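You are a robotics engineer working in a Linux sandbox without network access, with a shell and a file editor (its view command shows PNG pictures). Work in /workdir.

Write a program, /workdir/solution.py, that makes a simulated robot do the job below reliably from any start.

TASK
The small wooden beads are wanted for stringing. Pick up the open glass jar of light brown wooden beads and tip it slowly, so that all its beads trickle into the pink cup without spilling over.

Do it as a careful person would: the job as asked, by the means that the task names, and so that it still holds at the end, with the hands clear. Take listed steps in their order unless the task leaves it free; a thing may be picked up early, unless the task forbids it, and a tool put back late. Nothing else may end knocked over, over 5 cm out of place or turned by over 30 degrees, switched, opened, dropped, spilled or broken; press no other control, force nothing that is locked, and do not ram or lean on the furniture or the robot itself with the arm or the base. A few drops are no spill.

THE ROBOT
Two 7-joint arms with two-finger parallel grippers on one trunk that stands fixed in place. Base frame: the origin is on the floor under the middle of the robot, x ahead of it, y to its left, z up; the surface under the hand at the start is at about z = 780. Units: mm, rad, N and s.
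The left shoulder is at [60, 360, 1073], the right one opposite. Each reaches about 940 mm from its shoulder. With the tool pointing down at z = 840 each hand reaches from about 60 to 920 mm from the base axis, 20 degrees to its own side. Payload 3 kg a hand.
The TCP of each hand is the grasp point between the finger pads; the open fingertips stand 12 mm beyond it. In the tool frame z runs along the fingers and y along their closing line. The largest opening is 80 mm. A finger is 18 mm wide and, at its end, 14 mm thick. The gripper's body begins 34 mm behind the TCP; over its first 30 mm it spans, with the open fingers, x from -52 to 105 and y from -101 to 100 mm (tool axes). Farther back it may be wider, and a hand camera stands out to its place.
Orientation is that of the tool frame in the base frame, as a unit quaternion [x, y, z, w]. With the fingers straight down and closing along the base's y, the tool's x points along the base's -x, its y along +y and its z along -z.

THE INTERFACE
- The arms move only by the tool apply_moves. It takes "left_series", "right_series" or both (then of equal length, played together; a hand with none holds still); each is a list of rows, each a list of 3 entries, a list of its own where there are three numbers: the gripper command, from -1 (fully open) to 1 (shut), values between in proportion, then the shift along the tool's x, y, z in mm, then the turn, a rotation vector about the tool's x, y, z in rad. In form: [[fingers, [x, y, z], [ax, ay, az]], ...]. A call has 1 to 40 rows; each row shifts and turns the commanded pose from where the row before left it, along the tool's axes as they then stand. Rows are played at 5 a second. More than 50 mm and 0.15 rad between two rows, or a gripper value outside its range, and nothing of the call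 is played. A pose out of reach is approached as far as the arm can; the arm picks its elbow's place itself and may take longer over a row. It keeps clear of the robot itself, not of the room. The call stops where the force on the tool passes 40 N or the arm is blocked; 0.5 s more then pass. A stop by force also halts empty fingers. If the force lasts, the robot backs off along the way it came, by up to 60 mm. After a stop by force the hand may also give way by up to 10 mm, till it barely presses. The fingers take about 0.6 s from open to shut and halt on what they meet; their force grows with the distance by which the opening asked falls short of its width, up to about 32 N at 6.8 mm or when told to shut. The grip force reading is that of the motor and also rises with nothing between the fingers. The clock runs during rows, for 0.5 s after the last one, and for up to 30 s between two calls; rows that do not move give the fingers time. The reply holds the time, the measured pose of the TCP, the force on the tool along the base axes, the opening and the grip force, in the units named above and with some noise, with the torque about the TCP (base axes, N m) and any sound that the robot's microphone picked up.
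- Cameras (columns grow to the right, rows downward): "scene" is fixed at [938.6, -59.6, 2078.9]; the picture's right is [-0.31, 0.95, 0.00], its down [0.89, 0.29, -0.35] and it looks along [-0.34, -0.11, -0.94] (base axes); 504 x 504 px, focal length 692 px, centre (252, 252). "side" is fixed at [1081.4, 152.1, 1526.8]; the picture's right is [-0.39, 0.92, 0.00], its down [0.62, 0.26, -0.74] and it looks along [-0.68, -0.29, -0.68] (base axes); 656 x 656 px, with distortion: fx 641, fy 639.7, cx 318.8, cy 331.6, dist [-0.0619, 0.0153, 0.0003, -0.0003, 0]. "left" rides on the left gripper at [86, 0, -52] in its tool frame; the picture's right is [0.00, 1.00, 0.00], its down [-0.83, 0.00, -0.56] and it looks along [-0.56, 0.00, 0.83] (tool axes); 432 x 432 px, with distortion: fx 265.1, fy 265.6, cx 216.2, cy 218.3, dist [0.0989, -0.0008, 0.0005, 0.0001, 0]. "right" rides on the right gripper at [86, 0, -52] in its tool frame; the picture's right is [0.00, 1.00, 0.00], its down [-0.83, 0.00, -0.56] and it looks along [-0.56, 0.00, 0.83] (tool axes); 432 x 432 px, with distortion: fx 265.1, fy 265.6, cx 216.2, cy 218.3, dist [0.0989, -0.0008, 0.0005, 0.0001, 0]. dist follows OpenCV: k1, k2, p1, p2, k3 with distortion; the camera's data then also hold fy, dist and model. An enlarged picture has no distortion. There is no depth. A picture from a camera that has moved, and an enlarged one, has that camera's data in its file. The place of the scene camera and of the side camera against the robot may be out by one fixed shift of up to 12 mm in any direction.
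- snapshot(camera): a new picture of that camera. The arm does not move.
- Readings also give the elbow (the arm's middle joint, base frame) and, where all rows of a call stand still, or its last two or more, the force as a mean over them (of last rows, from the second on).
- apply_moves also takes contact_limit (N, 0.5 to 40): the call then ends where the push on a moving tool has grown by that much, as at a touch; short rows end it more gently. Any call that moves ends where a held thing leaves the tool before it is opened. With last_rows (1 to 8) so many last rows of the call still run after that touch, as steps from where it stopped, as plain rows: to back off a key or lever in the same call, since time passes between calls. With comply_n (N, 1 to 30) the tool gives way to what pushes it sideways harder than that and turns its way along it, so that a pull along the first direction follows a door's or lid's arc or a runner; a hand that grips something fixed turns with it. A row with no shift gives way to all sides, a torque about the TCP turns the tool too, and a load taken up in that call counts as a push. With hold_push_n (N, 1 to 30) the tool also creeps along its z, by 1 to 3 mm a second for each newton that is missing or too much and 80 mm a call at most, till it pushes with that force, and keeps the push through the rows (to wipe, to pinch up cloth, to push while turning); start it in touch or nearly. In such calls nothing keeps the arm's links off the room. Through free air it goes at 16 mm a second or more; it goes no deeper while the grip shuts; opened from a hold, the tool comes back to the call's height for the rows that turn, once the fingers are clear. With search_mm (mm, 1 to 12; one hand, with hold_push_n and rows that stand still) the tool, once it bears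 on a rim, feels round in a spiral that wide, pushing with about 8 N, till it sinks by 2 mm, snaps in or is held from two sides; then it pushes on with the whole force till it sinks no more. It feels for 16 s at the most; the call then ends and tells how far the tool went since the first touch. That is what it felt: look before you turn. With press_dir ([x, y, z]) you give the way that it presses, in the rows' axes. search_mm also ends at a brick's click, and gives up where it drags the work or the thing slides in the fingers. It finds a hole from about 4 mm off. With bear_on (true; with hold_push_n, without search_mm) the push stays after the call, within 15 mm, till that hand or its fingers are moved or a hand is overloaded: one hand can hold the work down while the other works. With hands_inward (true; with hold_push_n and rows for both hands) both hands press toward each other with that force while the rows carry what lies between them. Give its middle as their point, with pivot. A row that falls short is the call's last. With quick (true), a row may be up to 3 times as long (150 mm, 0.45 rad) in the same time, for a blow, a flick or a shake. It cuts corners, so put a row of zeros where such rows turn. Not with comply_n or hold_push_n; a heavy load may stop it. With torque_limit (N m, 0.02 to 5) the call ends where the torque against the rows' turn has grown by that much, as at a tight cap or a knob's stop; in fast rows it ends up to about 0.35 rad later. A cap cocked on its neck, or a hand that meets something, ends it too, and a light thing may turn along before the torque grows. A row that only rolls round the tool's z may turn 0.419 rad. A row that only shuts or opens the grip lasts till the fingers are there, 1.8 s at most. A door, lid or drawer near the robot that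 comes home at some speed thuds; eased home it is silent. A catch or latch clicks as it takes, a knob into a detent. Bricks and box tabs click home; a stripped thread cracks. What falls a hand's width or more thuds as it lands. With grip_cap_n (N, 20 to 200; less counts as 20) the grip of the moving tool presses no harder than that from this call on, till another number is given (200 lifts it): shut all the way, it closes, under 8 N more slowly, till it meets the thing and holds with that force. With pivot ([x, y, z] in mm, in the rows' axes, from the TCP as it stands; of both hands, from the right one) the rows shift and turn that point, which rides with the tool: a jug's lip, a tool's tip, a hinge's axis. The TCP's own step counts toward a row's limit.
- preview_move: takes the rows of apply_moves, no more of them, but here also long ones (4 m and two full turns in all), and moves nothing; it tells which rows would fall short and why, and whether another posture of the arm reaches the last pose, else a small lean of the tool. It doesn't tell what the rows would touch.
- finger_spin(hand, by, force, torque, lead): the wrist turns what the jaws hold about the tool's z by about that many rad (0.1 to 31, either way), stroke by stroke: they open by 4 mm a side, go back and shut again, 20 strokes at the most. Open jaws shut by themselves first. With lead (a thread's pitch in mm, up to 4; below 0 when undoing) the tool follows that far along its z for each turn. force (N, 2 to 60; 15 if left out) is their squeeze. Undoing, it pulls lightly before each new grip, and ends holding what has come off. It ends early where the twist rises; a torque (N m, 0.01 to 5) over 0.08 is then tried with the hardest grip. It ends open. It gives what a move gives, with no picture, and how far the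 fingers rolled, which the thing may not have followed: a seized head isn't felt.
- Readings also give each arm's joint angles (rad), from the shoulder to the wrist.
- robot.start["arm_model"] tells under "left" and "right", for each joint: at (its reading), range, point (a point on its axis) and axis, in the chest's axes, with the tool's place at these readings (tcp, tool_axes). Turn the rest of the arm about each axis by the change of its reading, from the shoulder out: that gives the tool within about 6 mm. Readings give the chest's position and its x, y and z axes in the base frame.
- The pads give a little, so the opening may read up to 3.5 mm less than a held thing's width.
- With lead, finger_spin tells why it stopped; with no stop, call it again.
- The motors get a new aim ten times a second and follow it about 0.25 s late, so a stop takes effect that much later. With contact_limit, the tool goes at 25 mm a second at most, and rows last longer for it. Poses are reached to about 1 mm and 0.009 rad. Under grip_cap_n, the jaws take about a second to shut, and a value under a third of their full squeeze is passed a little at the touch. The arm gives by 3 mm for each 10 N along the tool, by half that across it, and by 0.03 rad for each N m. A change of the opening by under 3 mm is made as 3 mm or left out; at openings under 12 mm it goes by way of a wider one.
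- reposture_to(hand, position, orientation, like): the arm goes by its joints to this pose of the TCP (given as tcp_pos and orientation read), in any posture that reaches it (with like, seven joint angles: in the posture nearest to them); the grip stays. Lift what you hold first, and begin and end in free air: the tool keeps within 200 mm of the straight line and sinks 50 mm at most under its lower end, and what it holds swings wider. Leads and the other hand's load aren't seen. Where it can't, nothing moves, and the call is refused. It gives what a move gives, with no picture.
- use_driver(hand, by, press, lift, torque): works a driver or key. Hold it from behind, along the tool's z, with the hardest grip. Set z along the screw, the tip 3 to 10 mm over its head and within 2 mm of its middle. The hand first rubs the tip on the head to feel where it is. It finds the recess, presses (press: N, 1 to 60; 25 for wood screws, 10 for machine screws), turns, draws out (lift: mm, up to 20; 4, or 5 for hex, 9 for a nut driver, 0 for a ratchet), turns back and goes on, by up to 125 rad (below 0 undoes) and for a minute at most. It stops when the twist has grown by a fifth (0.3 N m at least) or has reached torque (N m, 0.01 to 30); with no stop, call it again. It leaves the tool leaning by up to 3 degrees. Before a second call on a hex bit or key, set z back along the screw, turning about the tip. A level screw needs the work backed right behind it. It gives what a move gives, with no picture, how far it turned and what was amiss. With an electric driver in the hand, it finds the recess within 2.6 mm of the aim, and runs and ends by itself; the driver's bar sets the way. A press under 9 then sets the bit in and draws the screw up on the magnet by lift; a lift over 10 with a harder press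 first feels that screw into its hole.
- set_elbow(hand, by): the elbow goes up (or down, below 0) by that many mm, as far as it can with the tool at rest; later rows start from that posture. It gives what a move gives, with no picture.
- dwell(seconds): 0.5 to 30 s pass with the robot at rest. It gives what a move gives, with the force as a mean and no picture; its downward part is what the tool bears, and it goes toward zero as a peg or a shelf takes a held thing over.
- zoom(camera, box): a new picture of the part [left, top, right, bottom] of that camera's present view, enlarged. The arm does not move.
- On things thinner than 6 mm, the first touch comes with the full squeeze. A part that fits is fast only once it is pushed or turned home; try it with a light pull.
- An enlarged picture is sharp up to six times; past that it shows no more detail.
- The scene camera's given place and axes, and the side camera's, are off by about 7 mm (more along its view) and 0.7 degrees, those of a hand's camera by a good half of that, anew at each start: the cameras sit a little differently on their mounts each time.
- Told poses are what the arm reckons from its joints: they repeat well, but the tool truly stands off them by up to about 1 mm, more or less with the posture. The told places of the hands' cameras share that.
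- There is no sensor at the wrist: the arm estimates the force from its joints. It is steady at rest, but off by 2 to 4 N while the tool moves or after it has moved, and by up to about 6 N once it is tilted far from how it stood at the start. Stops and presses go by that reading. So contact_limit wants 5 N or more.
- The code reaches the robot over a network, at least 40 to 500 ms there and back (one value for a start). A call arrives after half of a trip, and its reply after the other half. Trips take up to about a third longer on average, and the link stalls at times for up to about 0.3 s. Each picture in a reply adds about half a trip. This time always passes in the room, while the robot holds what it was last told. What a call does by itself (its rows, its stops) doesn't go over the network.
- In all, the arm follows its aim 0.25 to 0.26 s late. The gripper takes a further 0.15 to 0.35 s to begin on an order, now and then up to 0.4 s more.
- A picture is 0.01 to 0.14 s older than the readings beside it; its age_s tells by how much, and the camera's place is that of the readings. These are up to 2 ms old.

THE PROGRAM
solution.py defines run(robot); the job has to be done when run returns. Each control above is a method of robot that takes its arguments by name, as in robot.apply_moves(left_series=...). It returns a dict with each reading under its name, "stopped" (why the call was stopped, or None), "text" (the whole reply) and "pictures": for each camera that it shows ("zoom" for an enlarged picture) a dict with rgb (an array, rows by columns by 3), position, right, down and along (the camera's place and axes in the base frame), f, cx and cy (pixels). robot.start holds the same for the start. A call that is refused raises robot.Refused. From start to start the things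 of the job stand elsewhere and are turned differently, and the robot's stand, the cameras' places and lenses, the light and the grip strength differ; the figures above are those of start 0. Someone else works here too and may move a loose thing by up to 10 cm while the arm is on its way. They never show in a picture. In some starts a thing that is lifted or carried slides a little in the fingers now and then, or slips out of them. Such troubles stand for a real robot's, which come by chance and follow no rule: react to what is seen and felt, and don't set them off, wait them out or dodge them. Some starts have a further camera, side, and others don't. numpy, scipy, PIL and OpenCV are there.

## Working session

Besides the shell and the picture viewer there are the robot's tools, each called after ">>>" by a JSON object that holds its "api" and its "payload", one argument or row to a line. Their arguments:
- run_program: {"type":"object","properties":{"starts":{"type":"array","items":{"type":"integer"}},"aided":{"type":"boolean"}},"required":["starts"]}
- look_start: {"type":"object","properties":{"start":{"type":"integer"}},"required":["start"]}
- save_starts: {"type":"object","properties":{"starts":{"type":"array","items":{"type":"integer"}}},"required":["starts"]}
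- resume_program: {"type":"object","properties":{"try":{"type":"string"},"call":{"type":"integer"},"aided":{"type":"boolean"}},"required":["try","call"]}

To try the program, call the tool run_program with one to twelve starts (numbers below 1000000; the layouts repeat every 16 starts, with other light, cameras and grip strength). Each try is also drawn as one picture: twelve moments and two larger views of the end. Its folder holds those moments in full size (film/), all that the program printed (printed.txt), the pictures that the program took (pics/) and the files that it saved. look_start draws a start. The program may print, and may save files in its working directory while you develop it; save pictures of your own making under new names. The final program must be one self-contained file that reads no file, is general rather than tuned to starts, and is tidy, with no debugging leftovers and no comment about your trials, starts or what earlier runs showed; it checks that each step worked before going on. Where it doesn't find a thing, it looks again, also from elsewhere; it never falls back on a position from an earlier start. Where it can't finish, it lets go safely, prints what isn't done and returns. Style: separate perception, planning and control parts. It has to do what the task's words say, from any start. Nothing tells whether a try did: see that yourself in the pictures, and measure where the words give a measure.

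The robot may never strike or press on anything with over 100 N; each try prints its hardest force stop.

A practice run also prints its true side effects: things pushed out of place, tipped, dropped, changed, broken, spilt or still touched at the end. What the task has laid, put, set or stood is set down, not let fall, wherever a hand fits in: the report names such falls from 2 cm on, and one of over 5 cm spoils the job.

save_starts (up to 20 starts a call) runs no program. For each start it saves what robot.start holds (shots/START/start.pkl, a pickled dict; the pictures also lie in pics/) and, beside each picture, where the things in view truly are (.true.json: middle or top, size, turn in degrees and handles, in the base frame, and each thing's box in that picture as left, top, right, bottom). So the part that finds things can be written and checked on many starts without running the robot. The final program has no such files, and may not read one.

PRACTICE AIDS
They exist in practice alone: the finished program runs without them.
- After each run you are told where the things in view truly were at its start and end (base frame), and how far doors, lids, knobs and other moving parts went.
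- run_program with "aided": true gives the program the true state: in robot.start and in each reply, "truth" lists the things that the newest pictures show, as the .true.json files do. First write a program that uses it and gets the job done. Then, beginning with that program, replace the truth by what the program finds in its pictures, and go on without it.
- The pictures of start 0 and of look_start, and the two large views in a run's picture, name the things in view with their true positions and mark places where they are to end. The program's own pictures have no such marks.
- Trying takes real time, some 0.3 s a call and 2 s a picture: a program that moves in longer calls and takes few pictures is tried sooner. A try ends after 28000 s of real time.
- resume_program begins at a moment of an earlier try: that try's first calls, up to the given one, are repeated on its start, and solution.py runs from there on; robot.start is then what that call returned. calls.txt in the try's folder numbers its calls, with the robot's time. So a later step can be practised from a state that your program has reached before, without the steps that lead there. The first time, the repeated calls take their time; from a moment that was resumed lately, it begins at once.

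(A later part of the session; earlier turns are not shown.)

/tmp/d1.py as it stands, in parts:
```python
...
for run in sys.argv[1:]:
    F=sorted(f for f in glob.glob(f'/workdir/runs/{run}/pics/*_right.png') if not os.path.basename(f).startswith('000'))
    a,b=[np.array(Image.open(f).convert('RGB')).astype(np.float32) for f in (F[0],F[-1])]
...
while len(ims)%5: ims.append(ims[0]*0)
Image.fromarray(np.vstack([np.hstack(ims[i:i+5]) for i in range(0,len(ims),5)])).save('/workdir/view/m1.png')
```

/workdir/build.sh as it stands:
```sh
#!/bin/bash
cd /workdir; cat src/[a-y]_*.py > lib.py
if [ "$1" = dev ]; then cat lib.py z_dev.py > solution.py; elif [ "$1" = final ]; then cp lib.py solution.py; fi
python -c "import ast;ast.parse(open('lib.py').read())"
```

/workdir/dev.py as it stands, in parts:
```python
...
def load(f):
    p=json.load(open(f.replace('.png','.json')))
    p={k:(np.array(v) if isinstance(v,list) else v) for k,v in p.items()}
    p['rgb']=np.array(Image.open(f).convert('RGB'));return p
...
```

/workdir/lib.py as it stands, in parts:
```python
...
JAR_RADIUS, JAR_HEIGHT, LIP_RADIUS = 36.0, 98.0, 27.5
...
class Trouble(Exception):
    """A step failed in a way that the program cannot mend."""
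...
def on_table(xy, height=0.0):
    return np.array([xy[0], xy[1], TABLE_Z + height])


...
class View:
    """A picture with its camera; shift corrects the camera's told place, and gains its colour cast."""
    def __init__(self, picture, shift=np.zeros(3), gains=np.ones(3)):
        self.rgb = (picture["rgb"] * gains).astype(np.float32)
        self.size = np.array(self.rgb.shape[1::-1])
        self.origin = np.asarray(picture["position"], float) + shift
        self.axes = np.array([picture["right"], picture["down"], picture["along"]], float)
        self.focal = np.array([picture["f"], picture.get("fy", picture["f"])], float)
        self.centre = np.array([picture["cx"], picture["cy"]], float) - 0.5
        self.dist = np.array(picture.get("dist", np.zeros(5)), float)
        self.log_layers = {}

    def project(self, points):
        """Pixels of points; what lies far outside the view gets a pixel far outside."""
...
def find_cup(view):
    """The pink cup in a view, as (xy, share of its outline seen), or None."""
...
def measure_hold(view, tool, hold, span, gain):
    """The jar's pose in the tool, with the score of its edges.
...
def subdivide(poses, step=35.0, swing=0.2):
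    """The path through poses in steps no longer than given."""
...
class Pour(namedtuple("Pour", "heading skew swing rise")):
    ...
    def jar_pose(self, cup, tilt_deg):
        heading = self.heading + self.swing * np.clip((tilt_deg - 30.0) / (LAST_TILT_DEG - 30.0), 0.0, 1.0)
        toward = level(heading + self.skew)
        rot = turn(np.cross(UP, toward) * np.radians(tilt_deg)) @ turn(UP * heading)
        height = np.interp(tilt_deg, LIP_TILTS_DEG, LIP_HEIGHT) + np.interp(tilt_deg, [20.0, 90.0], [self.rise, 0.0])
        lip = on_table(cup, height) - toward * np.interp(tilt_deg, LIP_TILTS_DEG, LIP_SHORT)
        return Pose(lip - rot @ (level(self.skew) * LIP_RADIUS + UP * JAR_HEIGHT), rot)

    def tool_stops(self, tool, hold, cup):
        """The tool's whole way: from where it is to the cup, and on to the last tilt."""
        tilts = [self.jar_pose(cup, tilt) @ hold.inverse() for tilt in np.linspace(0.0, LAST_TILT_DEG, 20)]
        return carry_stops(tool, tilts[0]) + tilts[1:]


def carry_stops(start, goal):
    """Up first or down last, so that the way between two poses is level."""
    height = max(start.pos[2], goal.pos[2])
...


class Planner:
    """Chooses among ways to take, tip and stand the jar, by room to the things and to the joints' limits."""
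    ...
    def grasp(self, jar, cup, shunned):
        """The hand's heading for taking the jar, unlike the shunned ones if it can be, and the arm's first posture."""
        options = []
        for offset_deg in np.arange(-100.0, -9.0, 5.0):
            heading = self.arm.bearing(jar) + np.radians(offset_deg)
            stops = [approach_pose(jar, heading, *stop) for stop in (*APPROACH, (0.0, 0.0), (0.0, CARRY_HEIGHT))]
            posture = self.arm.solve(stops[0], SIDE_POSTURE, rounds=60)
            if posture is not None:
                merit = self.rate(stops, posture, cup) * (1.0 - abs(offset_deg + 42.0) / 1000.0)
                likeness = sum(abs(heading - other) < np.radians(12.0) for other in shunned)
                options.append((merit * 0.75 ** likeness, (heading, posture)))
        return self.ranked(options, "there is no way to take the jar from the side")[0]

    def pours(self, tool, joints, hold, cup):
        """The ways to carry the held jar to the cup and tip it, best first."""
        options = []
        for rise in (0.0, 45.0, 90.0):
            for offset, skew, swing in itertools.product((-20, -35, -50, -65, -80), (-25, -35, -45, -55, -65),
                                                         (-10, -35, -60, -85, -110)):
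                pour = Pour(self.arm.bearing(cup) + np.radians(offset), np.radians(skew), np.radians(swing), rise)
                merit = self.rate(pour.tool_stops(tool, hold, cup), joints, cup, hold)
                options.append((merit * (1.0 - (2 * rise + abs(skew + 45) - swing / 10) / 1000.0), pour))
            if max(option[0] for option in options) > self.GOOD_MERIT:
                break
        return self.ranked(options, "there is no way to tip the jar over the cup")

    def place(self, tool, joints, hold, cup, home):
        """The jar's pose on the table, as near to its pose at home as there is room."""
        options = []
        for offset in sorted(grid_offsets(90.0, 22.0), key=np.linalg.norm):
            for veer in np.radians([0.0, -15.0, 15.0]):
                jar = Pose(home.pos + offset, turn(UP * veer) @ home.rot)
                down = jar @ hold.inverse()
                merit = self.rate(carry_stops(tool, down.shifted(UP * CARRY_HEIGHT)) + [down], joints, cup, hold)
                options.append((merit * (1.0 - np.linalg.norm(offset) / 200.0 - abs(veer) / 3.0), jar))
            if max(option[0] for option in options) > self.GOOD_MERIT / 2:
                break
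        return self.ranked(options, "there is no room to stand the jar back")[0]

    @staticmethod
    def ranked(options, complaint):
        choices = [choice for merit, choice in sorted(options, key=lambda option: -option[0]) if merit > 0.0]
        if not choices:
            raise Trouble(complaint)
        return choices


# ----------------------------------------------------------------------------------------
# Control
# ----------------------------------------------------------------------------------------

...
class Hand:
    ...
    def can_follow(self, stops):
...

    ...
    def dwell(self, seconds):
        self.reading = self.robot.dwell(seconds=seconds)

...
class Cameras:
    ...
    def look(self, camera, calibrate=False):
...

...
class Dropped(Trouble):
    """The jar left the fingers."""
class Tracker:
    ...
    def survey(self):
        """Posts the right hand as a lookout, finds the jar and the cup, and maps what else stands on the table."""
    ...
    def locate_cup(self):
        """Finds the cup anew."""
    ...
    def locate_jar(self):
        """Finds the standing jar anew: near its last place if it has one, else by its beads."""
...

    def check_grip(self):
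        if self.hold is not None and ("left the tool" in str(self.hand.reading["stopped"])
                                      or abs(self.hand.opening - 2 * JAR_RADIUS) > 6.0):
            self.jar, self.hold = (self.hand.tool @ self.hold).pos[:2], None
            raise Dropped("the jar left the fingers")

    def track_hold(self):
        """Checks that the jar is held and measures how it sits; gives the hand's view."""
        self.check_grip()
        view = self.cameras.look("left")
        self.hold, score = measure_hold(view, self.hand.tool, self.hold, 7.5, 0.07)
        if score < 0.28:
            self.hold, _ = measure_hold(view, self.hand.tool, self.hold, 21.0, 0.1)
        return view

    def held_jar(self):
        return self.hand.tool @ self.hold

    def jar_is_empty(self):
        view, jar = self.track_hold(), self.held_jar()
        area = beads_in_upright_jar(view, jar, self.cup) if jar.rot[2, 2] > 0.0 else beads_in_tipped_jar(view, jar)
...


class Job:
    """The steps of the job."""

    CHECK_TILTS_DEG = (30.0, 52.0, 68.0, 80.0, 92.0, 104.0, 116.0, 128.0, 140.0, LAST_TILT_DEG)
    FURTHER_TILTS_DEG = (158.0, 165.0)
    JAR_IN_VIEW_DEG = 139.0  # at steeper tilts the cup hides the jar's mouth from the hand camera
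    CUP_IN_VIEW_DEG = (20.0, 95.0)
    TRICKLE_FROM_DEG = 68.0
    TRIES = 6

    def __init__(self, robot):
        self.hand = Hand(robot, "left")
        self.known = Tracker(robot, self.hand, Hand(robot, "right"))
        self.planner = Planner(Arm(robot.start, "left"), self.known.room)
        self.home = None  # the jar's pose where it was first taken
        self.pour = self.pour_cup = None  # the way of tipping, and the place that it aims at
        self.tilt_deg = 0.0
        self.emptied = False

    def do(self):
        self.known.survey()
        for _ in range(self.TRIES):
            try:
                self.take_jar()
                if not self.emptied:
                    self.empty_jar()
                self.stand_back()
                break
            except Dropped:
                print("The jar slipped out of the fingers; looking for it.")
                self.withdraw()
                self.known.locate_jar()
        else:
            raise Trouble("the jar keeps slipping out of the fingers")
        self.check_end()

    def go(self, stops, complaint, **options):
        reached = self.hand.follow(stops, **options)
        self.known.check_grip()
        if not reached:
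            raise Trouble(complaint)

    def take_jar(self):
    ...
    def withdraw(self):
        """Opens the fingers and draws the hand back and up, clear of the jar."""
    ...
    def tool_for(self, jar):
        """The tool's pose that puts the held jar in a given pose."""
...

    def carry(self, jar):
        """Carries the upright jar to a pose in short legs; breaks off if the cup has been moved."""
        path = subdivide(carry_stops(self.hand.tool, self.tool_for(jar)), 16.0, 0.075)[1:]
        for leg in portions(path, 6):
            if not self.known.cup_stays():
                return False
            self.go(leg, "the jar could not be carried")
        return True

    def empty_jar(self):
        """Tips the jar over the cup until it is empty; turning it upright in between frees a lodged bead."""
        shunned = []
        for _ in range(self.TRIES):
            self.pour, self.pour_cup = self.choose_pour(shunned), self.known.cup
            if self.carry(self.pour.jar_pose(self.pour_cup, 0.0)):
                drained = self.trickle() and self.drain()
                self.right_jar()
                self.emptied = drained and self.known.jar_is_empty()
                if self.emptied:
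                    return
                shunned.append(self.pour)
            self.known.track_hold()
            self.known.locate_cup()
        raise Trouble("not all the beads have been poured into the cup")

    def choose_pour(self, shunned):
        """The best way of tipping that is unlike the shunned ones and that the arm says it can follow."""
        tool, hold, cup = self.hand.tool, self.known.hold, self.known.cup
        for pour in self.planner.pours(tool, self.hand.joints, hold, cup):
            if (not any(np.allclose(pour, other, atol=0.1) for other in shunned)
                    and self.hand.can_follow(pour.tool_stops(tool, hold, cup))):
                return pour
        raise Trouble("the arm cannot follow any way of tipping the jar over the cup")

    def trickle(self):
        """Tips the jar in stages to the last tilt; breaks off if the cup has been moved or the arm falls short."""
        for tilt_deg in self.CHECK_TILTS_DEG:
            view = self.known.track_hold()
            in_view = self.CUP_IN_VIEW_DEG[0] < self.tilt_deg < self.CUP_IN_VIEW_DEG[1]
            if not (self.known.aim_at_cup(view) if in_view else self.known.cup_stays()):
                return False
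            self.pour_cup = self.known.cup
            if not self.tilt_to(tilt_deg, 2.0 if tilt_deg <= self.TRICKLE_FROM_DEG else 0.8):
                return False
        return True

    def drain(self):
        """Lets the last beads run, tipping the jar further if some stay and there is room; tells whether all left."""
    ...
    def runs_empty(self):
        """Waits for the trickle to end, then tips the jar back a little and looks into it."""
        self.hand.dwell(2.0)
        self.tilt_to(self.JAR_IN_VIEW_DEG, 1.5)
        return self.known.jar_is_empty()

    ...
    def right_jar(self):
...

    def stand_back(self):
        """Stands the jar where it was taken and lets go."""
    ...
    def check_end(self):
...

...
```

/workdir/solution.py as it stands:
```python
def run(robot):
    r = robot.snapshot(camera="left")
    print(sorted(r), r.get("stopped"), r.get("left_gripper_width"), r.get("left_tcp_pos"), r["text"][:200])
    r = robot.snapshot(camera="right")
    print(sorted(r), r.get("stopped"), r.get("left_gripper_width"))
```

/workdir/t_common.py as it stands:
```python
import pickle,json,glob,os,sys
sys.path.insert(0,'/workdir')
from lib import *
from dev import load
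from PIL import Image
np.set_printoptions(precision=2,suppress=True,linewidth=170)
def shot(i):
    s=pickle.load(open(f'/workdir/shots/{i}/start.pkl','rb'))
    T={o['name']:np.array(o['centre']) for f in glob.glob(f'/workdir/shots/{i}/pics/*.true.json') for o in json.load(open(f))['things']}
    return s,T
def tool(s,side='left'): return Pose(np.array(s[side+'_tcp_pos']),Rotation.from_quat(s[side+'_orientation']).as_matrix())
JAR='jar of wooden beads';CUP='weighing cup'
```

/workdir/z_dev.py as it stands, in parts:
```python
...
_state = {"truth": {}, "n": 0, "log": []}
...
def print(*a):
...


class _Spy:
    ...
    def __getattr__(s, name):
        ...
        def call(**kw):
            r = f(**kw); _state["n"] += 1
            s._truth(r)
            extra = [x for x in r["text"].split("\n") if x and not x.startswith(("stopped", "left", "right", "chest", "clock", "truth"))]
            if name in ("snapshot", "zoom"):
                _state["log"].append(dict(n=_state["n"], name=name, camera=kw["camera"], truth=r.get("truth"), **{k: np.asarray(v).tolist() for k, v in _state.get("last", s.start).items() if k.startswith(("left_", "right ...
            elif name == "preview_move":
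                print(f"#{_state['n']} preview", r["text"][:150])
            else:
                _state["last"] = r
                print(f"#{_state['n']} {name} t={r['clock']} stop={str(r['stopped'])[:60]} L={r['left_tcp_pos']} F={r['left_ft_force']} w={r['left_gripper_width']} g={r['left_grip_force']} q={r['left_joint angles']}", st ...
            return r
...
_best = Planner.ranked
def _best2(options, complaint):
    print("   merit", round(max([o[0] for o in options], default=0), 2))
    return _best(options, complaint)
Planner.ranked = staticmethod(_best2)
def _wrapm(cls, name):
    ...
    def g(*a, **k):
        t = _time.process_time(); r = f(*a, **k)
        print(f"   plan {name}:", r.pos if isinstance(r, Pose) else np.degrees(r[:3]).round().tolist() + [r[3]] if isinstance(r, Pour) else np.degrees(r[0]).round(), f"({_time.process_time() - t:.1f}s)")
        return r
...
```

```bash
cd /workdir && python3 - <<'E'
p='src/f_plan.py'; s=open(p).read()
s=s.replace('''self.ranked(options, "there is no way to take the jar from the side")[0]''','''self.best(options, "there is no way to take the jar from the side")''')
s=s.replace('''self.ranked(options, "there is no way to tip the jar over the cup")''','''self.ranked(options)''')
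s=s.replace('''self.ranked(options, "there is no room to stand the jar back")[0]''','''self.best(options, "there is no room to stand the jar back")''')
old=s[s.index('    @staticmethod\n    def ranked'):]
new='''    @staticmethod
    def ranked(options):
        """The usable choices among (merit, choice) pairs, best first."""
        return [choice for merit, choice in sorted(options, key=lambda option: -option[0]) if merit > 0.0]

    def best(self, options, complaint):
        choices = self.ranked(options)
        if not choices:
            raise Trouble(complaint)
        return choices[0]
'''
s=s.replace(old,new); open(p,'w').write(s)

p='src/h_job.py'; s=open(p).read()
old=s[s.index('    def check_grip(self):'):s.index('    def held_jar(self):')]
new='''    def check_grip(self):
        """Makes sure that a held jar is still there; the fingers take a moment to close after it has left."""
        if self.hold is None:
            return
        has_left = "left the tool" in str(self.hand.reading["stopped"])
        self.hand.dwell(0.5)
        if has_left or abs(self.hand.opening - 2 * JAR_RADIUS) > 6.0:
            self.jar, self.hold = self.held_jar().pos[:2], None
            raise Dropped("the jar left the fingers")

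    def track_hold(self):
        """Measures how the jar sits in the fingers; gives the hand's view."""
        view = self.cameras.look("left")
        self.hold, score = measure_hold(view, self.hand.tool, self.hold, 7.5, 0.07)
        if score < 0.28:
            self.check_grip()
            self.hold, _ = measure_hold(view, self.hand.tool, self.hold, 21.0, 0.1)
        return view

'''
s=s.replace(old,new)
s=s.replace("    TRIES = 6\n","    TRIES, POURS_PER_GRIP = 6, 3\n")
old=s[s.index('    def do(self):'):s.index('    def go(self')]
new='''    def do(self):
        self.known.survey()
        for _ in range(self.TRIES):
            try:
                self.take_jar()
                self.emptied = self.emptied or self.empty_jar()
                self.stand_back()
                if self.emptied:
                    self.check_end()
                    return
                print("The jar could not be emptied in this grip; taking it anew.")
            except Dropped:
                print("The jar slipped out of the fingers; looking for it.")
                self.withdraw()
            self.known.locate_jar()
        raise Trouble("the empty jar is not back in its place" if self.emptied else "beads are left in the jar")

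'''
s=s.replace(old,new)
s=s.replace('''        path = subdivide(carry_stops(self.hand.tool, self.tool_for(jar)), 16.0, 0.075)[1:]
''','''        self.known.check_grip()
        path = subdivide(carry_stops(self.hand.tool, self.tool_for(jar)), 16.0, 0.075)[1:]
''')
old=s[s.index('    def empty_jar(self):'):s.index('    def trickle(self):')]
new='''    def empty_jar(self):
        """Tips the jar over the cup, anew from upright if a bead lodges; tells whether it has become empty."""
        shunned = []
        for _ in range(self.POURS_PER_GRIP):
            self.pour, self.pour_cup = self.choose_pour(shunned), self.known.cup
            if self.pour is None:
                break
            if self.carry(self.pour.jar_pose(self.pour_cup, 0.0)):
                drained = self.trickle() and self.drain()
                self.right_jar()
                if drained and self.known.jar_is_empty():
                    return True
                shunned.append(self.pour)
            self.known.track_hold()
            self.known.locate_cup()
        return False

    def choose_pour(self, shunned):
        """The best way of tipping that is unlike the shunned ones and that the arm says it can follow, or None."""
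        tool, hold, cup = self.hand.tool, self.known.hold, self.known.cup
        for pour in self.planner.pours(tool, self.hand.joints, hold, cup):
            if (not any(np.allclose(pour, other, atol=0.1) for other in shunned)
                    and self.hand.can_follow(pour.tool_stops(tool, hold, cup))):
                return pour
        return None

'''
s=s.replace(old,new)
s=s.replace("self.hand.dwell(2.0)","self.hand.dwell(1.5)")
open(p,'w').write(s)
s=open('z_dev.py').read()
s=s.replace("def _best2(options, complaint):","def _best2(options):").replace("return _best(options, complaint)","return _best(options)")
s=s.replace('''r.pos if isinstance(r, Pose) else''','''r if r is None else r.pos if isinstance(r, Pose) else''')
s=s.replace('''            elif name == "preview_move":''','''            elif name == "dwell":
                _state["last"] = r
            elif name == "preview_move":''')
open('z_dev.py','w').write(s)
E
./build.sh dev; awk 'length>120' lib.py; cat >> solution.py <<'E'


_pours = Planner.pours
def _pours2(self, *a):
    _state["pours"] = _state.get("pours", 0) + 1
    return [] if _state["pours"] <= 1 else _pours(self, *a)
Planner.pours = _pours2
E
sed -n '/^class Job/,$p' lib.py | sed -n '1,48p'
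```

```text
class Job:
    """The steps of the job."""

    CHECK_TILTS_DEG = (30.0, 52.0, 68.0, 80.0, 92.0, 104.0, 116.0, 128.0, 140.0, LAST_TILT_DEG)
    FURTHER_TILTS_DEG = (158.0, 165.0)
    JAR_IN_VIEW_DEG = 139.0  # at steeper tilts the cup hides the jar's mouth from the hand camera
    CUP_IN_VIEW_DEG = (20.0, 95.0)
    TRICKLE_FROM_DEG = 68.0
    TRIES, POURS_PER_GRIP = 6, 3

    def __init__(self, robot):
        self.hand = Hand(robot, "left")
        self.known = Tracker(robot, self.hand, Hand(robot, "right"))
        self.planner = Planner(Arm(robot.start, "left"), self.known.room)
        self.home = None  # the jar's pose where it was first taken
        self.pour = self.pour_cup = None  # the way of tipping, and the place that it aims at
        self.tilt_deg = 0.0
        self.emptied = False

    def do(self):
        self.known.survey()
        for _ in range(self.TRIES):
            try:
                self.take_jar()
                self.emptied = self.emptied or self.empty_jar()
                self.stand_back()
                if self.emptied:
                    self.check_end()
                    return
                print("The jar could not be emptied in this grip; taking it anew.")
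            except Dropped:
                print("The jar slipped out of the fingers; looking for it.")
                self.withdraw()
            self.known.locate_jar()
        raise Trouble("the empty jar is not back in its place" if self.emptied else "beads are left in the jar")

    def go(self, stops, complaint, **options):
        reached = self.hand.follow(stops, **options)
        self.known.check_grip()
        if not reached:
            raise Trouble(complaint)

    def take_jar(self):
        shunned = []
        for _ in range(self.TRIES):
            heading, posture = self.planner.grasp(self.known.jar, self.known.cup, shunned)
            if self.approach(heading, posture) and self.grip(heading):
                return
```

>>> {"api": "run_program", "payload": {
  "starts": [2014,2018,2023,36],
  "aided": true
}}

```text
start 2014: the program ran to its end; ended at 218 s after 136 calls; force stops 0; side effects: none; picture: runs/023_start2014/film.png
truly, at the start (base frame, mm): jar of wooden beads middle [642.0, 105.0, 829.0], turned 57.0 degrees; weighing cup middle [577.0, -112.0, 818.0], turned 87.0 degrees; lid middle [658.0, -212.0, 874.0], turned -135.0 degrees; water jug middle [718.0, -364.0, 852.0], turned -45.0 degrees; jar of turquoise glass beads middle [658.0, -212.0, 829.0], turned -135.0 degrees; lid middle [707.0, -127.0, 787.0], turned -135.0 degrees; lid of the ultrasonic cleaner middle [911.0, -119.0, 890.0], turned to -0.0 degrees (shut 0.0, open 102.0)
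truly, at the end (base frame, mm): jar of wooden beads middle [642.0, 103.0, 829.0], turned 63.0 degrees; weighing cup middle [577.0, -112.0, 818.0], turned 87.0 degrees
truly, parts that move: lid of the ultrasonic cleaner turns from 0 (shut) to 102 (open) degrees: -0 at the start, -0 to -0 on the way, -0 at the end; start key of the ultrasonic cleaner slides from 0 (shut) to 2 (open) mm: -0 at the start, -0 to -0 on the way, -0 at the end; bead scale tare button slides from 0 (shut) to 2 (open) mm: -0 at the start, -0 to -0 on the way, -0 at the end
The jar could not be emptied in this grip; taking it anew.
Done: the beads are in the pink cup and the empty jar stands

start 2018: the program ran to its end; ended at 222 s after 159 calls; force stops 0; side effects: none; picture: runs/023_start2018/film.png
truly, at the start (base frame, mm): jar of wooden beads middle [776.0, 214.0, 829.0], turned -46.0 degrees; weighing cup middle [506.0, -101.0, 818.0], turned 49.0 degrees; lid middle [693.0, -247.0, 874.0], turned -135.0 degrees; jar of turquoise glass beads middle [693.0, -247.0, 829.0], turned -135.0 degrees; water jug middle [753.0, -399.0, 852.0], turned -45.0 degrees; lid middle [742.0, -162.0, 787.0], turned -135.0 degrees
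truly, at the end (base frame, mm): jar of wooden beads middle [776.0, 212.0, 829.0], turned -48.0 degrees; weighing cup middle [506.0, -101.0, 818.0], turned 49.0 degrees
truly, parts that move: bead scale tare button slides from 0 (shut) to 2 (open) mm: -0 at the start, -0 to -0 on the way, -0 at the end; start key of the ultrasonic cleaner slides from 0 (shut) to 2 (open) mm: -0 at the start, -0 to -0 on the way, -0 at the end; lid of the ultrasonic cleaner turns from 0 (shut) to 102 (open) degrees: -0 at the start, -0 to -0 on the way, -0 at the end
The jar slipped out of the fingers; looking for it.
The jar could not be emptied in this grip; taking it anew.
Done: the beads are in the pink cup and the empty jar stands

start 2023: the program ran to its end; ended at 262 s after 165 calls; force stops 0; side effects: none; picture: runs/023_start2023/film.png
truly, at the start (base frame, mm): jar of wooden beads middle [817.0, 204.0, 829.0], turned 174.0 degrees; weighing cup middle [454.0, -95.0, 818.0], turned 133.0 degrees; lid middle [693.0, -247.0, 874.0], turned -135.0 degrees; jar of turquoise glass beads middle [693.0, -247.0, 829.0], turned -135.0 degrees; lid middle [742.0, -162.0, 787.0], turned -135.0 degrees; water jug middle [753.0, -399.0, 852.0], turned -45.0 degrees; start key of the ultrasonic cleaner middle [879.0, -87.0, 831.0], slid to -0.0 (shut 0.0, open 2.0); lid of the ultrasonic cleaner middle [947.0, -155.0, 890.0], turned to -0.0 degrees (shut 0.0, open 102.0)
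truly, at the end (base frame, mm): jar of wooden beads middle [819.0, 204.0, 829.0], turned 173.0 degrees; weighing cup middle [454.0, -95.0, 818.0], turned 133.0 degrees
truly, parts that move: start key of the ultrasonic cleaner slides from 0 (shut) to 2 (open) mm: -0 at the start, -0 to -0 on the way, -0 at the end; lid of the ultrasonic cleaner turns from 0 (shut) to 102 (open) degrees: -0 at the start, -0 to -0 on the way, -0 at the end; bead scale tare button slides from 0 (shut) to 2 (open) mm: -0 at the start, -0 to -0 on the way, -0 at the end
The jar could not be emptied in this grip; taking it anew.
The jar slipped out of the fingers; looking for it.
Done: the beads are in the pink cup and the empty jar stands

start 36: the program ran to its end; ended at 201 s after 138 calls; force stops 0; side effects: none; picture: runs/023_start36/film.png
truly, at the start (base frame, mm): jar of wooden beads middle [658.0, 174.0, 829.0], turned 162.0 degrees; weighing cup middle [453.0, -106.0, 818.0], turned 1.0 degrees; lid middle [587.0, -283.0, 874.0], turned -135.0 degrees; jar of turquoise glass beads middle [587.0, -283.0, 829.0], turned -135.0 degrees; lid middle [636.0, -198.0, 787.0], turned -135.0 degrees; lid of the ultrasonic cleaner middle [841.0, -190.0, 890.0], turned to -0.0 degrees (shut 0.0, open 102.0); start key of the ultrasonic cleaner middle [773.0, -122.0, 831.0], slid to -0.0 (shut 0.0, open 2.0); water jug middle [647.0, -435.0, 852.0], turned -45.0 degrees; ultrasonic cleaner middle [832.0, -181.0, 833.0], turned -135.0 degrees
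truly, at the end (base frame, mm): jar of wooden beads middle [659.0, 172.0, 829.0], turned 167.0 degrees; weighing cup middle [453.0, -106.0, 818.0], turned 1.0 degrees; lid middle [587.0, -283.0, 874.0], turned -135.0 degrees
truly, parts that move: lid of the ultrasonic cleaner turns from 0 (shut) to 102 (open) degrees: -0 at the start, -0 to -0 on the way, -0 at the end; start key of the ultrasonic cleaner slides from 0 (shut) to 2 (open) mm: -0 at the start, -0 to -0 on the way, -0 at the end; bead scale tare button slides from 0 (shut) to 2 (open) mm: -0 at the start, -0 to -0 on the way, -0 at the end
The jar could not be emptied in this grip; taking it anew.
Done: the beads are in the pink cup and the empty jar stands
```

```bash
cd /workdir && ./build.sh final && cp solution.py view/final_v3.py; cat /tmp/d1.py; cat > /tmp/a1.py <<'E'
import sys; sys.path.insert(0,"/workdir")
from t_common import *
# per run: the last look into the held jar, and the lookout's last picture against its first
rows=[]
for d in sorted(glob.glob(f'/workdir/runs/{sys.argv[1]}_*')):
    L=[load(f) for f in sorted(glob.glob(d+'/pics/*_left.png'))]
    held=[p for p in L if p['position'][2]<1000 and p['along'][2]<-0.6][-1]
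    R=[load(f) for f in sorted(glob.glob(d+'/pics/*_right.png'))]
    a=cv2.resize(held['rgb'][212:432,106:326],(130,130),interpolation=cv2.INTER_AREA)
    v=View(R[-1]); c=find_cup(v)
    px=v.project(on_table(c[0],40.)).astype(int) if c else np.array([216,216])
    big=cv2.copyMakeBorder(R[-1]['rgb'],100,100,100,100,cv2.BORDER_CONSTANT)
    b=cv2.resize(big[px[1]+100-90:px[1]+100+90,px[0]+100-90:px[0]+100+90],(260,260),interpolation=cv2.INTER_CUBIC)
    col=np.zeros((260,130,3),np.uint8); col[:130]=a
    cv2.putText(col,os.path.basename(d).split('start')[1],(5,170),0,0.8,(255,255,0),2)
    rows.append(np.hstack([col,b]))
while len(rows)%4: rows.append(rows[0]*0)
cv2.imwrite('/workdir/view/m1.png',np.vstack([np.hstack(rows[i:i+4]) for i in range(0,len(rows),4)])[...,::-1])
E
python3 /tmp/a1.py 021
```

```text
import sys; sys.path.insert(0,"/workdir")
from t_common import *
ims=[]
for run in sys.argv[1:]:
    F=sorted(f for f in glob.glob(f'/workdir/runs/{run}/pics/*_right.png') if not os.path.basename(f).startswith('000'))
    a,b=[np.array(Image.open(f).convert('RGB')).astype(np.float32) for f in (F[0],F[-1])]
    la,lb=[np.log(cv2.GaussianBlur(x,(0,0),0.8).mean(axis=2)+20) for x in (a,b)]
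    d=lb-la; d-=cv2.medianBlur(d.astype(np.float32),5)*0+cv2.GaussianBlur(d,(0,0),8)
    im=np.clip(128+d*500,0,255).astype(np.uint8)[60:380,20:412]
    im=cv2.cvtColor(im,cv2.COLOR_GRAY2RGB);cv2.putText(im,run,(3,14),0,0.5,(255,0,0),1);ims.append(im)
while len(ims)%5: ims.append(ims[0]*0)
Image.fromarray(np.vstack([np.hstack(ims[i:i+5]) for i in range(0,len(ims),5)])).save('/workdir/view/m1.png')
```

View /workdir/view/m1.png

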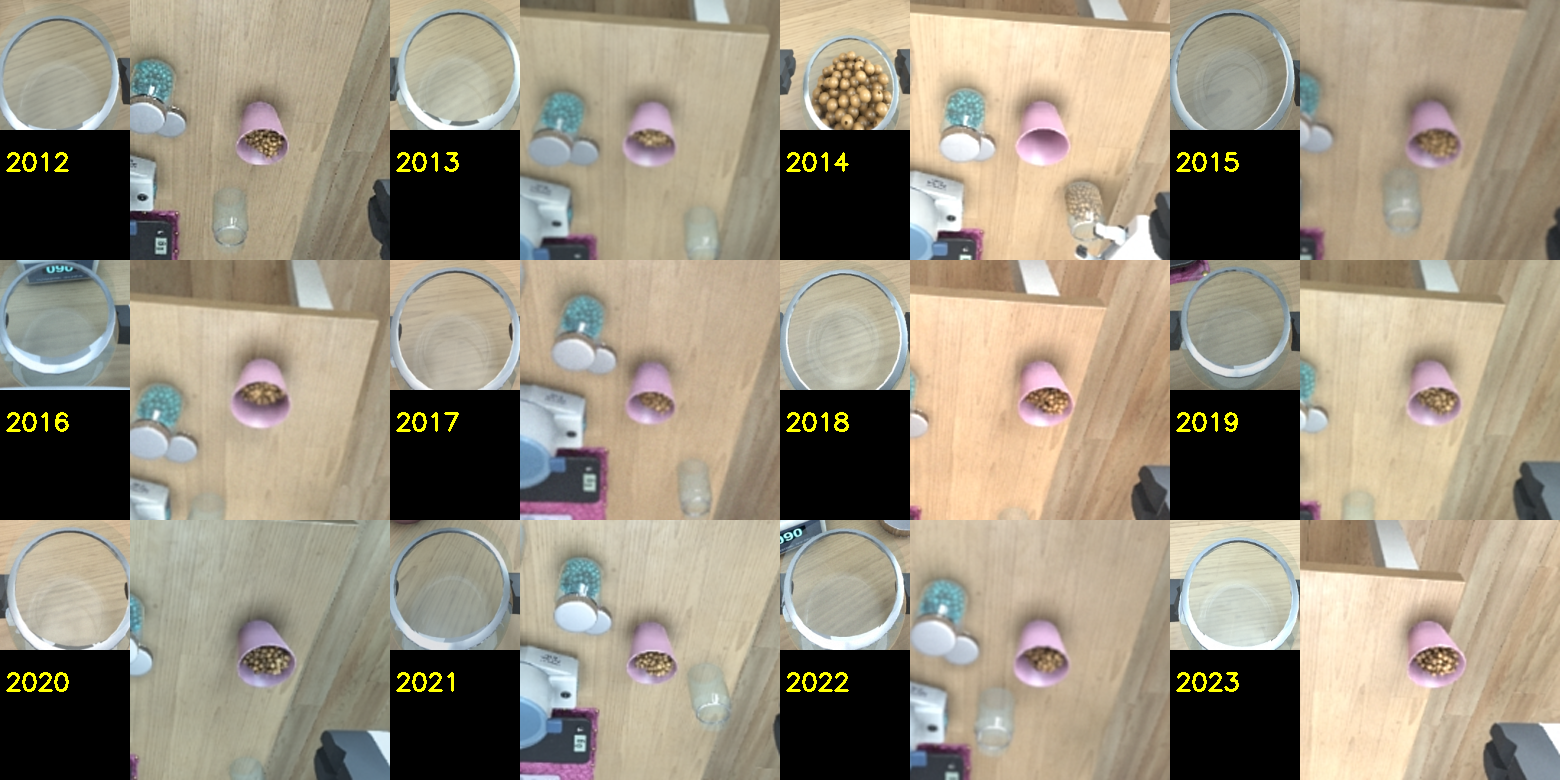

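```bash
cd /workdir && cmp solution.py view/final_v3.py && echo same && wc -l solution.py && python3 -c "import ast;ast.parse(open('solution.py').read())" && ls runs | tail -5
```

```text
same
1190 solution.py
022_start2014
023_start2014
023_start2018
023_start2023
023_start36
```

>>> {"api": "run_program", "payload": {
  "starts": [3000,3001,3002,3003,3004,3005,3006,3007,3008,3009,3010,3011]
}}

```text
start 3000: the program ran to its end; ended at 176 s after 100 calls; force stops 0; side effects: none; picture: runs/024_start3000/film.png
truly, at the start (base frame, mm): jar of wooden beads middle [703.0, 0.0, 829.0], turned -46.0 degrees; weighing cup middle [484.0, -142.0, 818.0], turned -145.0 degrees; lid middle [658.0, -283.0, 874.0], turned -135.0 degrees; jar of turquoise glass beads middle [658.0, -283.0, 829.0], turned -135.0 degrees; water jug middle [718.0, -435.0, 852.0], turned -45.0 degrees; lid middle [707.0, -198.0, 787.0], turned -135.0 degrees
truly, at the end (base frame, mm): jar of wooden beads middle [702.0, 1.0, 829.0], turned -36.0 degrees; weighing cup middle [484.0, -142.0, 818.0], turned -145.0 degrees; bead scale tare button middle [929.0, 4.0, 803.0], slid to -0.0 (shut 0.0, open 2.0); start key of the ultrasonic cleaner middle [844.0, -122.0, 831.0], slid to -0.0 (shut 0.0, open 2.0)
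truly, parts that move: bead scale tare button slides from 0 (shut) to 2 (open) mm: -0 at the start, -0 to -0 on the way, -0 at the end; start key of the ultrasonic cleaner slides from 0 (shut) to 2 (open) mm: -0 at the start, -0 to -0 on the way, -0 at the end; lid of the ultrasonic cleaner turns from 0 (shut) to 102 (open) degrees: -0 at the start, -0 to -0 on the way, -0 at the end
Done: the beads are in the pink cup and the empty jar stands on the table.

start 3001: the program ran to its end; ended at 170 s after 102 calls; force stops 0; side effects: none; picture: runs/024_start3001/film.png
truly, at the start (base frame, mm): jar of wooden beads middle [662.0, 71.0, 829.0], turned -54.0 degrees; weighing cup middle [519.0, -146.0, 818.0], turned 48.0 degrees; lid middle [658.0, -212.0, 874.0], turned -135.0 degrees; jar of turquoise glass beads middle [658.0, -212.0, 829.0], turned -135.0 degrees; water jug middle [718.0, -364.0, 852.0], turned -45.0 degrees
truly, at the end (base frame, mm): jar of wooden beads middle [663.0, 70.0, 829.0], turned -54.0 degrees; weighing cup middle [519.0, -146.0, 818.0], turned 48.0 degrees; start key of the ultrasonic cleaner middle [844.0, -51.0, 831.0], slid to -0.0 (shut 0.0, open 2.0)
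truly, parts that move: start key of the ultrasonic cleaner slides from 0 (shut) to 2 (open) mm: -0 at the start, -0 to -0 on the way, -0 at the end; bead scale tare button slides from 0 (shut) to 2 (open) mm: -0 at the start, -0 to -0 on the way, -0 at the end; lid of the ultrasonic cleaner turns from 0 (shut) to 102 (open) degrees: -0 at the start, -0 to -0 on the way, -0 at the end
Done: the beads are in the pink cup and the empty jar stands on the table.

start 3002: the program ran to its end; ended at 188 s after 127 calls; force stops 0; side effects: none; picture: runs/024_start3002/film.png
truly, at the start (base frame, mm): jar of wooden beads middle [639.0, 14.0, 829.0], turned -81.0 degrees; weighing cup middle [429.0, -290.0, 818.0], turned -44.0 degrees; lid middle [622.0, -318.0, 874.0], turned -135.0 degrees; jar of turquoise glass beads middle [622.0, -318.0, 829.0], turned -135.0 degrees; water jug middle [682.0, -470.0, 852.0], turned -45.0 degrees; lid middle [672.0, -233.0, 787.0], turned -135.0 degrees
truly, at the end (base frame, mm): jar of wooden beads middle [639.0, 14.0, 829.0], turned -86.0 degrees; weighing cup middle [429.0, -290.0, 818.0], turned -44.0 degrees; lid middle [622.0, -318.0, 874.0], turned -135.0 degrees
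truly, parts that move: bead scale tare button slides from 0 (shut) to 2 (open) mm: -0 at the start, -0 to -0 on the way, -0 at the end; start key of the ultrasonic cleaner slides from 0 (shut) to 2 (open) mm: -0 at the start, -0 to -0 on the way, -0 at the end; lid of the ultrasonic cleaner turns from 0 (shut) to 102 (open) degrees: -0 at the start, -0 to -0 on the way, -0 at the end
The jar slipped out of the fingers; looking for it.
Done: the beads are in the pink cup and the empty jar stands on the table.

start 3003: the program ran to its end; ended at 176 s after 100 calls; force stops 0; side effects: none; picture: runs/024_start3003/film.png
truly, at the start (base frame, mm): jar of wooden beads middle [688.0, 53.0, 829.0], turned 36.0 degrees; weighing cup middle [542.0, 1.0, 818.0], turned -29.0 degrees; lid middle [622.0, -247.0, 874.0], turned -135.0 degrees; jar of turquoise glass beads middle [622.0, -247.0, 829.0], turned -135.0 degrees; water jug middle [682.0, -399.0, 852.0], turned -45.0 degrees; lid middle [672.0, -163.0, 787.0], turned -135.0 degrees; lid of the ultrasonic cleaner middle [876.0, -155.0, 890.0], turned to -0.0 degrees (shut 0.0, open 102.0); start key of the ultrasonic cleaner middle [808.0, -87.0, 831.0], slid to -0.0 (shut 0.0, open 2.0); ultrasonic cleaner middle [867.0, -145.0, 833.0], turned -135.0 degrees
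truly, at the end (base frame, mm): jar of wooden beads middle [688.0, 52.0, 829.0], turned 35.0 degrees; weighing cup middle [542.0, 1.0, 818.0], turned -29.0 degrees; bead scale tare button middle [894.0, 40.0, 803.0], slid to -0.0 (shut 0.0, open 2.0); start key of the ultrasonic cleaner middle [808.0, -87.0, 831.0], slid to -0.0 (shut 0.0, open 2.0)
truly, parts that move: lid of the ultrasonic cleaner turns from 0 (shut) to 102 (open) degrees: -0 at the start, -0 to -0 on the way, -0 at the end; start key of the ultrasonic cleaner slides from 0 (shut) to 2 (open) mm: -0 at the start, -0 to -0 on the way, -0 at the end; bead scale tare button slides from 0 (shut) to 2 (open) mm: -0 at the start, -0 to -0 on the way, -0 at the end
Done: the beads are in the pink cup and the empty jar stands on the table.

start 3004: the program ran to its end; ended at 154 s after 94 calls; force stops 0; side effects: none; picture: runs/024_start3004/film.png
truly, at the start (base frame, mm): jar of wooden beads middle [767.0, 42.0, 829.0], turned 68.0 degrees; weighing cup middle [580.0, -103.0, 818.0], turned 26.0 degrees; lid middle [658.0, -283.0, 874.0], turned -135.0 degrees; water jug middle [718.0, -435.0, 852.0], turned -45.0 degrees; jar of turquoise glass beads middle [658.0, -283.0, 829.0], turned -135.0 degrees
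truly, at the end (base frame, mm): jar of wooden beads middle [768.0, 41.0, 829.0], turned 68.0 degrees; weighing cup middle [580.0, -103.0, 818.0], turned 26.0 degrees; bead scale tare button middle [929.0, 4.0, 803.0], slid to -0.0 (shut 0.0, open 2.0); start key of the ultrasonic cleaner middle [844.0, -122.0, 831.0], slid to -0.0 (shut 0.0, open 2.0)
truly, parts that move: bead scale tare button slides from 0 (shut) to 2 (open) mm: -0 at the start, -0 to -0 on the way, -0 at the end; start key of the ultrasonic cleaner slides from 0 (shut) to 2 (open) mm: -0 at the start, -0 to -0 on the way, -0 at the end; lid of the ultrasonic cleaner turns from 0 (shut) to 102 (open) degrees: -0 at the start, -0 to -0 on the way, -0 at the end
Done: the beads are in the pink cup and the empty jar stands on the table.

start 3005: the program ran to its end; ended at 276 s after 153 calls; force stops 0; side effects: none; picture: runs/024_start3005/film.png
truly, at the start (base frame, mm): jar of wooden beads middle [739.0, 101.0, 829.0], turned -36.0 degrees; weighing cup middle [631.0, -174.0, 818.0], turned -1.0 degrees; lid middle [728.0, -283.0, 874.0], turned -135.0 degrees; jar of turquoise glass beads middle [728.0, -283.0, 829.0], turned -135.0 degrees; water jug middle [789.0, -435.0, 852.0], turned -45.0 degrees; lid middle [778.0, -198.0, 787.0], turned -135.0 degrees
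truly, at the end (base frame, mm): jar of wooden beads middle [739.0, 101.0, 829.0], turned -47.0 degrees; weighing cup middle [631.0, -174.0, 818.0], turned -1.0 degrees
truly, parts that move: bead scale tare button slides from 0 (shut) to 2 (open) mm: -0 at the start, -0 to -0 on the way, -0 at the end; start key of the ultrasonic cleaner slides from 0 (shut) to 2 (open) mm: -0 at the start, -0 to -0 on the way, -0 at the end; lid of the ultrasonic cleaner turns from 0 (shut) to 102 (open) degrees: -0 at the start, -0 to -0 on the way, -0 at the end
The jar slipped out of the fingers; looking for it.
The jar slipped out of the fingers; looking for it.
Done: the beads are in the pink cup and the empty jar stands on the table.

start 3006: the program ran to its end; ended at 190 s after 116 calls; force stops 0; side effects: none; picture: runs/024_start3006/film.png
truly, at the start (base frame, mm): jar of wooden beads middle [642.0, 105.0, 829.0], turned 57.0 degrees; weighing cup middle [577.0, -112.0, 818.0], turned 87.0 degrees; lid middle [658.0, -212.0, 874.0], turned -135.0 degrees; jar of turquoise glass beads middle [658.0, -212.0, 829.0], turned -135.0 degrees; water jug middle [718.0, -364.0, 852.0], turned -45.0 degrees; lid middle [707.0, -127.0, 787.0], turned -135.0 degrees
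truly, at the end (base frame, mm): jar of wooden beads middle [643.0, 103.0, 829.0], turned 59.0 degrees; weighing cup middle [577.0, -112.0, 818.0], turned 87.0 degrees
truly, parts that move: bead scale tare button slides from 0 (shut) to 2 (open) mm: -0 at the start, -0 to -0 on the way, -0 at the end; start key of the ultrasonic cleaner slides from 0 (shut) to 2 (open) mm: -0 at the start, -0 to -0 on the way, -0 at the end; lid of the ultrasonic cleaner turns from 0 (shut) to 102 (open) degrees: -0 at the start, -0 to -0 on the way, -0 at the end
The jar slipped out of the fingers; looking for it.
Done: the beads are in the pink cup and the empty jar stands on the table.

start 3007: the program ran to its end; ended at 184 s after 94 calls; force stops 0; side effects: none; picture: runs/024_start3007/film.png
truly, at the start (base frame, mm): jar of wooden beads middle [663.0, -1.0, 829.0], turned -26.0 degrees; weighing cup middle [532.0, -109.0, 818.0], turned 56.0 degrees; lid middle [658.0, -283.0, 874.0], turned -135.0 degrees; jar of turquoise glass beads middle [658.0, -283.0, 829.0], turned -135.0 degrees; water jug middle [718.0, -435.0, 852.0], turned -45.0 degrees
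truly, at the end (base frame, mm): jar of wooden beads middle [662.0, -1.0, 829.0], turned -26.0 degrees; weighing cup middle [532.0, -109.0, 818.0], turned 56.0 degrees; bead scale tare button middle [929.0, 4.0, 803.0], slid to -0.0 (shut 0.0, open 2.0); start key of the ultrasonic cleaner middle [844.0, -122.0, 831.0], slid to -0.0 (shut 0.0, open 2.0)
truly, parts that move: bead scale tare button slides from 0 (shut) to 2 (open) mm: -0 at the start, -0 to -0 on the way, -0 at the end; start key of the ultrasonic cleaner slides from 0 (shut) to 2 (open) mm: -0 at the start, -0 to -0 on the way, -0 at the end; lid of the ultrasonic cleaner turns from 0 (shut) to 102 (open) degrees: -0 at the start, -0 to -0 on the way, -0 at the end
Done: the beads are in the pink cup and the empty jar stands on the table.

start 3008: the program ran to its end; ended at 190 s after 104 calls; force stops 0; side effects: none; picture: runs/024_start3008/film.png
truly, at the start (base frame, mm): jar of wooden beads middle [818.0, -88.0, 829.0], turned -148.0 degrees; weighing cup middle [541.0, -251.0, 818.0], turned -90.0 degrees; lid middle [693.0, -318.0, 874.0], turned -135.0 degrees; water jug middle [753.0, -470.0, 852.0], turned -45.0 degrees; jar of turquoise glass beads middle [693.0, -318.0, 829.0], turned -135.0 degrees
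truly, at the end (base frame, mm): jar of wooden beads middle [819.0, -93.0, 829.0], turned -142.0 degrees; weighing cup middle [541.0, -251.0, 818.0], turned -90.0 degrees; start key of the ultrasonic cleaner middle [879.0, -158.0, 831.0], slid to -0.0 (shut 0.0, open 2.0); bead scale tare button middle [964.0, -31.0, 803.0], slid to -0.0 (shut 0.0, open 2.0); lid of the ultrasonic cleaner middle [947.0, -225.0, 890.0], turned to -0.0 degrees (shut 0.0, open 102.0); lid middle [742.0, -233.0, 787.0], turned -135.0 degrees; ultrasonic cleaner middle [938.0, -216.0, 833.0], turned -135.0 degrees; lid middle [693.0, -318.0, 874.0], turned -135.0 degrees; bead scale middle [1064.0, -53.0, 793.0], turned -135.0 degrees
truly, parts that move: start key of the ultrasonic cleaner slides from 0 (shut) to 2 (open) mm: -0 at the start, -0 to -0 on the way, -0 at the end; bead scale tare button slides from 0 (shut) to 2 (open) mm: -0 at the start, -0 to -0 on the way, -0 at the end; lid of the ultrasonic cleaner turns from 0 (shut) to 102 (open) degrees: -0 at the start, -0 to -0 on the way, -0 at the end
Done: the beads are in the pink cup and the empty jar stands on the table.

start 3009: the program ran to its end; ended at 219 s after 147 calls; force stops 0; side effects: none; picture: runs/024_start3009/film.png
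truly, at the start (base frame, mm): jar of wooden beads middle [782.0, 178.0, 829.0], turned 86.0 degrees; weighing cup middle [666.0, -105.0, 818.0], turned -46.0 degrees; lid middle [658.0, -283.0, 874.0], turned -135.0 degrees; jar of turquoise glass beads middle [658.0, -283.0, 829.0], turned -135.0 degrees
truly, at the end (base frame, mm): jar of wooden beads middle [791.0, 166.0, 829.0], turned 81.0 degrees; weighing cup middle [666.0, -105.0, 818.0], turned -46.0 degrees
truly, parts that move: bead scale tare button slides from 0 (shut) to 2 (open) mm: -0 at the start, -0 to -0 on the way, -0 at the end; start key of the ultrasonic cleaner slides from 0 (shut) to 2 (open) mm: -0 at the start, -0 to -0 on the way, -0 at the end; lid of the ultrasonic cleaner turns from 0 (shut) to 102 (open) degrees: -0 at the start, -0 to -0 on the way, -0 at the end
The jar slipped out of the fingers; looking for it.
The jar slipped out of the fingers; looking for it.
Done: the beads are in the pink cup and the empty jar stands on the table.

start 3010: the program ran to its end; ended at 187 s after 106 calls; force stops 0; side effects: none; picture: runs/024_start3010/film.png
truly, at the start (base frame, mm): jar of wooden beads middle [776.0, 214.0, 829.0], turned -46.0 degrees; weighing cup middle [506.0, -101.0, 818.0], turned 49.0 degrees; lid middle [693.0, -247.0, 874.0], turned -135.0 degrees; jar of turquoise glass beads middle [693.0, -247.0, 829.0], turned -135.0 degrees; water jug middle [753.0, -400.0, 852.0], turned -45.0 degrees; lid middle [742.0, -163.0, 787.0], turned -135.0 degrees
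truly, at the end (base frame, mm): jar of wooden beads middle [776.0, 214.0, 829.0], turned -38.0 degrees; weighing cup middle [506.0, -101.0, 818.0], turned 49.0 degrees
truly, parts that move: bead scale tare button slides from 0 (shut) to 2 (open) mm: -0 at the start, -0 to -0 on the way, -0 at the end; start key of the ultrasonic cleaner slides from 0 (shut) to 2 (open) mm: -0 at the start, -0 to -0 on the way, -0 at the end; lid of the ultrasonic cleaner turns from 0 (shut) to 102 (open) degrees: -0 at the start, -0 to -0 on the way, -0 at the end
Done: the beads are in the pink cup and the empty jar stands on the table.

start 3011: the program ran to its end; ended at 182 s after 107 calls; force stops 0; side effects: none; picture: runs/024_start3011/film.png
truly, at the start (base frame, mm): jar of wooden beads middle [846.0, 88.0, 829.0], turned 37.0 degrees; weighing cup middle [522.0, -105.0, 818.0], turned -60.0 degrees; lid middle [693.0, -247.0, 874.0], turned -135.0 degrees; jar of turquoise glass beads middle [693.0, -247.0, 829.0], turned -135.0 degrees; lid middle [742.0, -163.0, 787.0], turned -135.0 degrees; water jug middle [753.0, -400.0, 852.0], turned -45.0 degrees
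truly, at the end (base frame, mm): jar of wooden beads middle [845.0, 87.0, 829.0], turned 43.0 degrees; weighing cup middle [522.0, -105.0, 818.0], turned -60.0 degrees; bead scale tare button middle [964.0, 40.0, 803.0], slid to -0.0 (shut 0.0, open 2.0); start key of the ultrasonic cleaner middle [879.0, -87.0, 831.0], slid to -0.0 (shut 0.0, open 2.0)
truly, parts that move: bead scale tare button slides from 0 (shut) to 2 (open) mm: -0 at the start, -0 to -0 on the way, -0 at the end; start key of the ultrasonic cleaner slides from 0 (shut) to 2 (open) mm: -0 at the start, -0 to -0 on the way, -0 at the end; lid of the ultrasonic cleaner turns from 0 (shut) to 102 (open) degrees: -0 at the start, -0 to -0 on the way, -0 at the end
Done: the beads are in the pink cup and the empty jar stands on the table.
```

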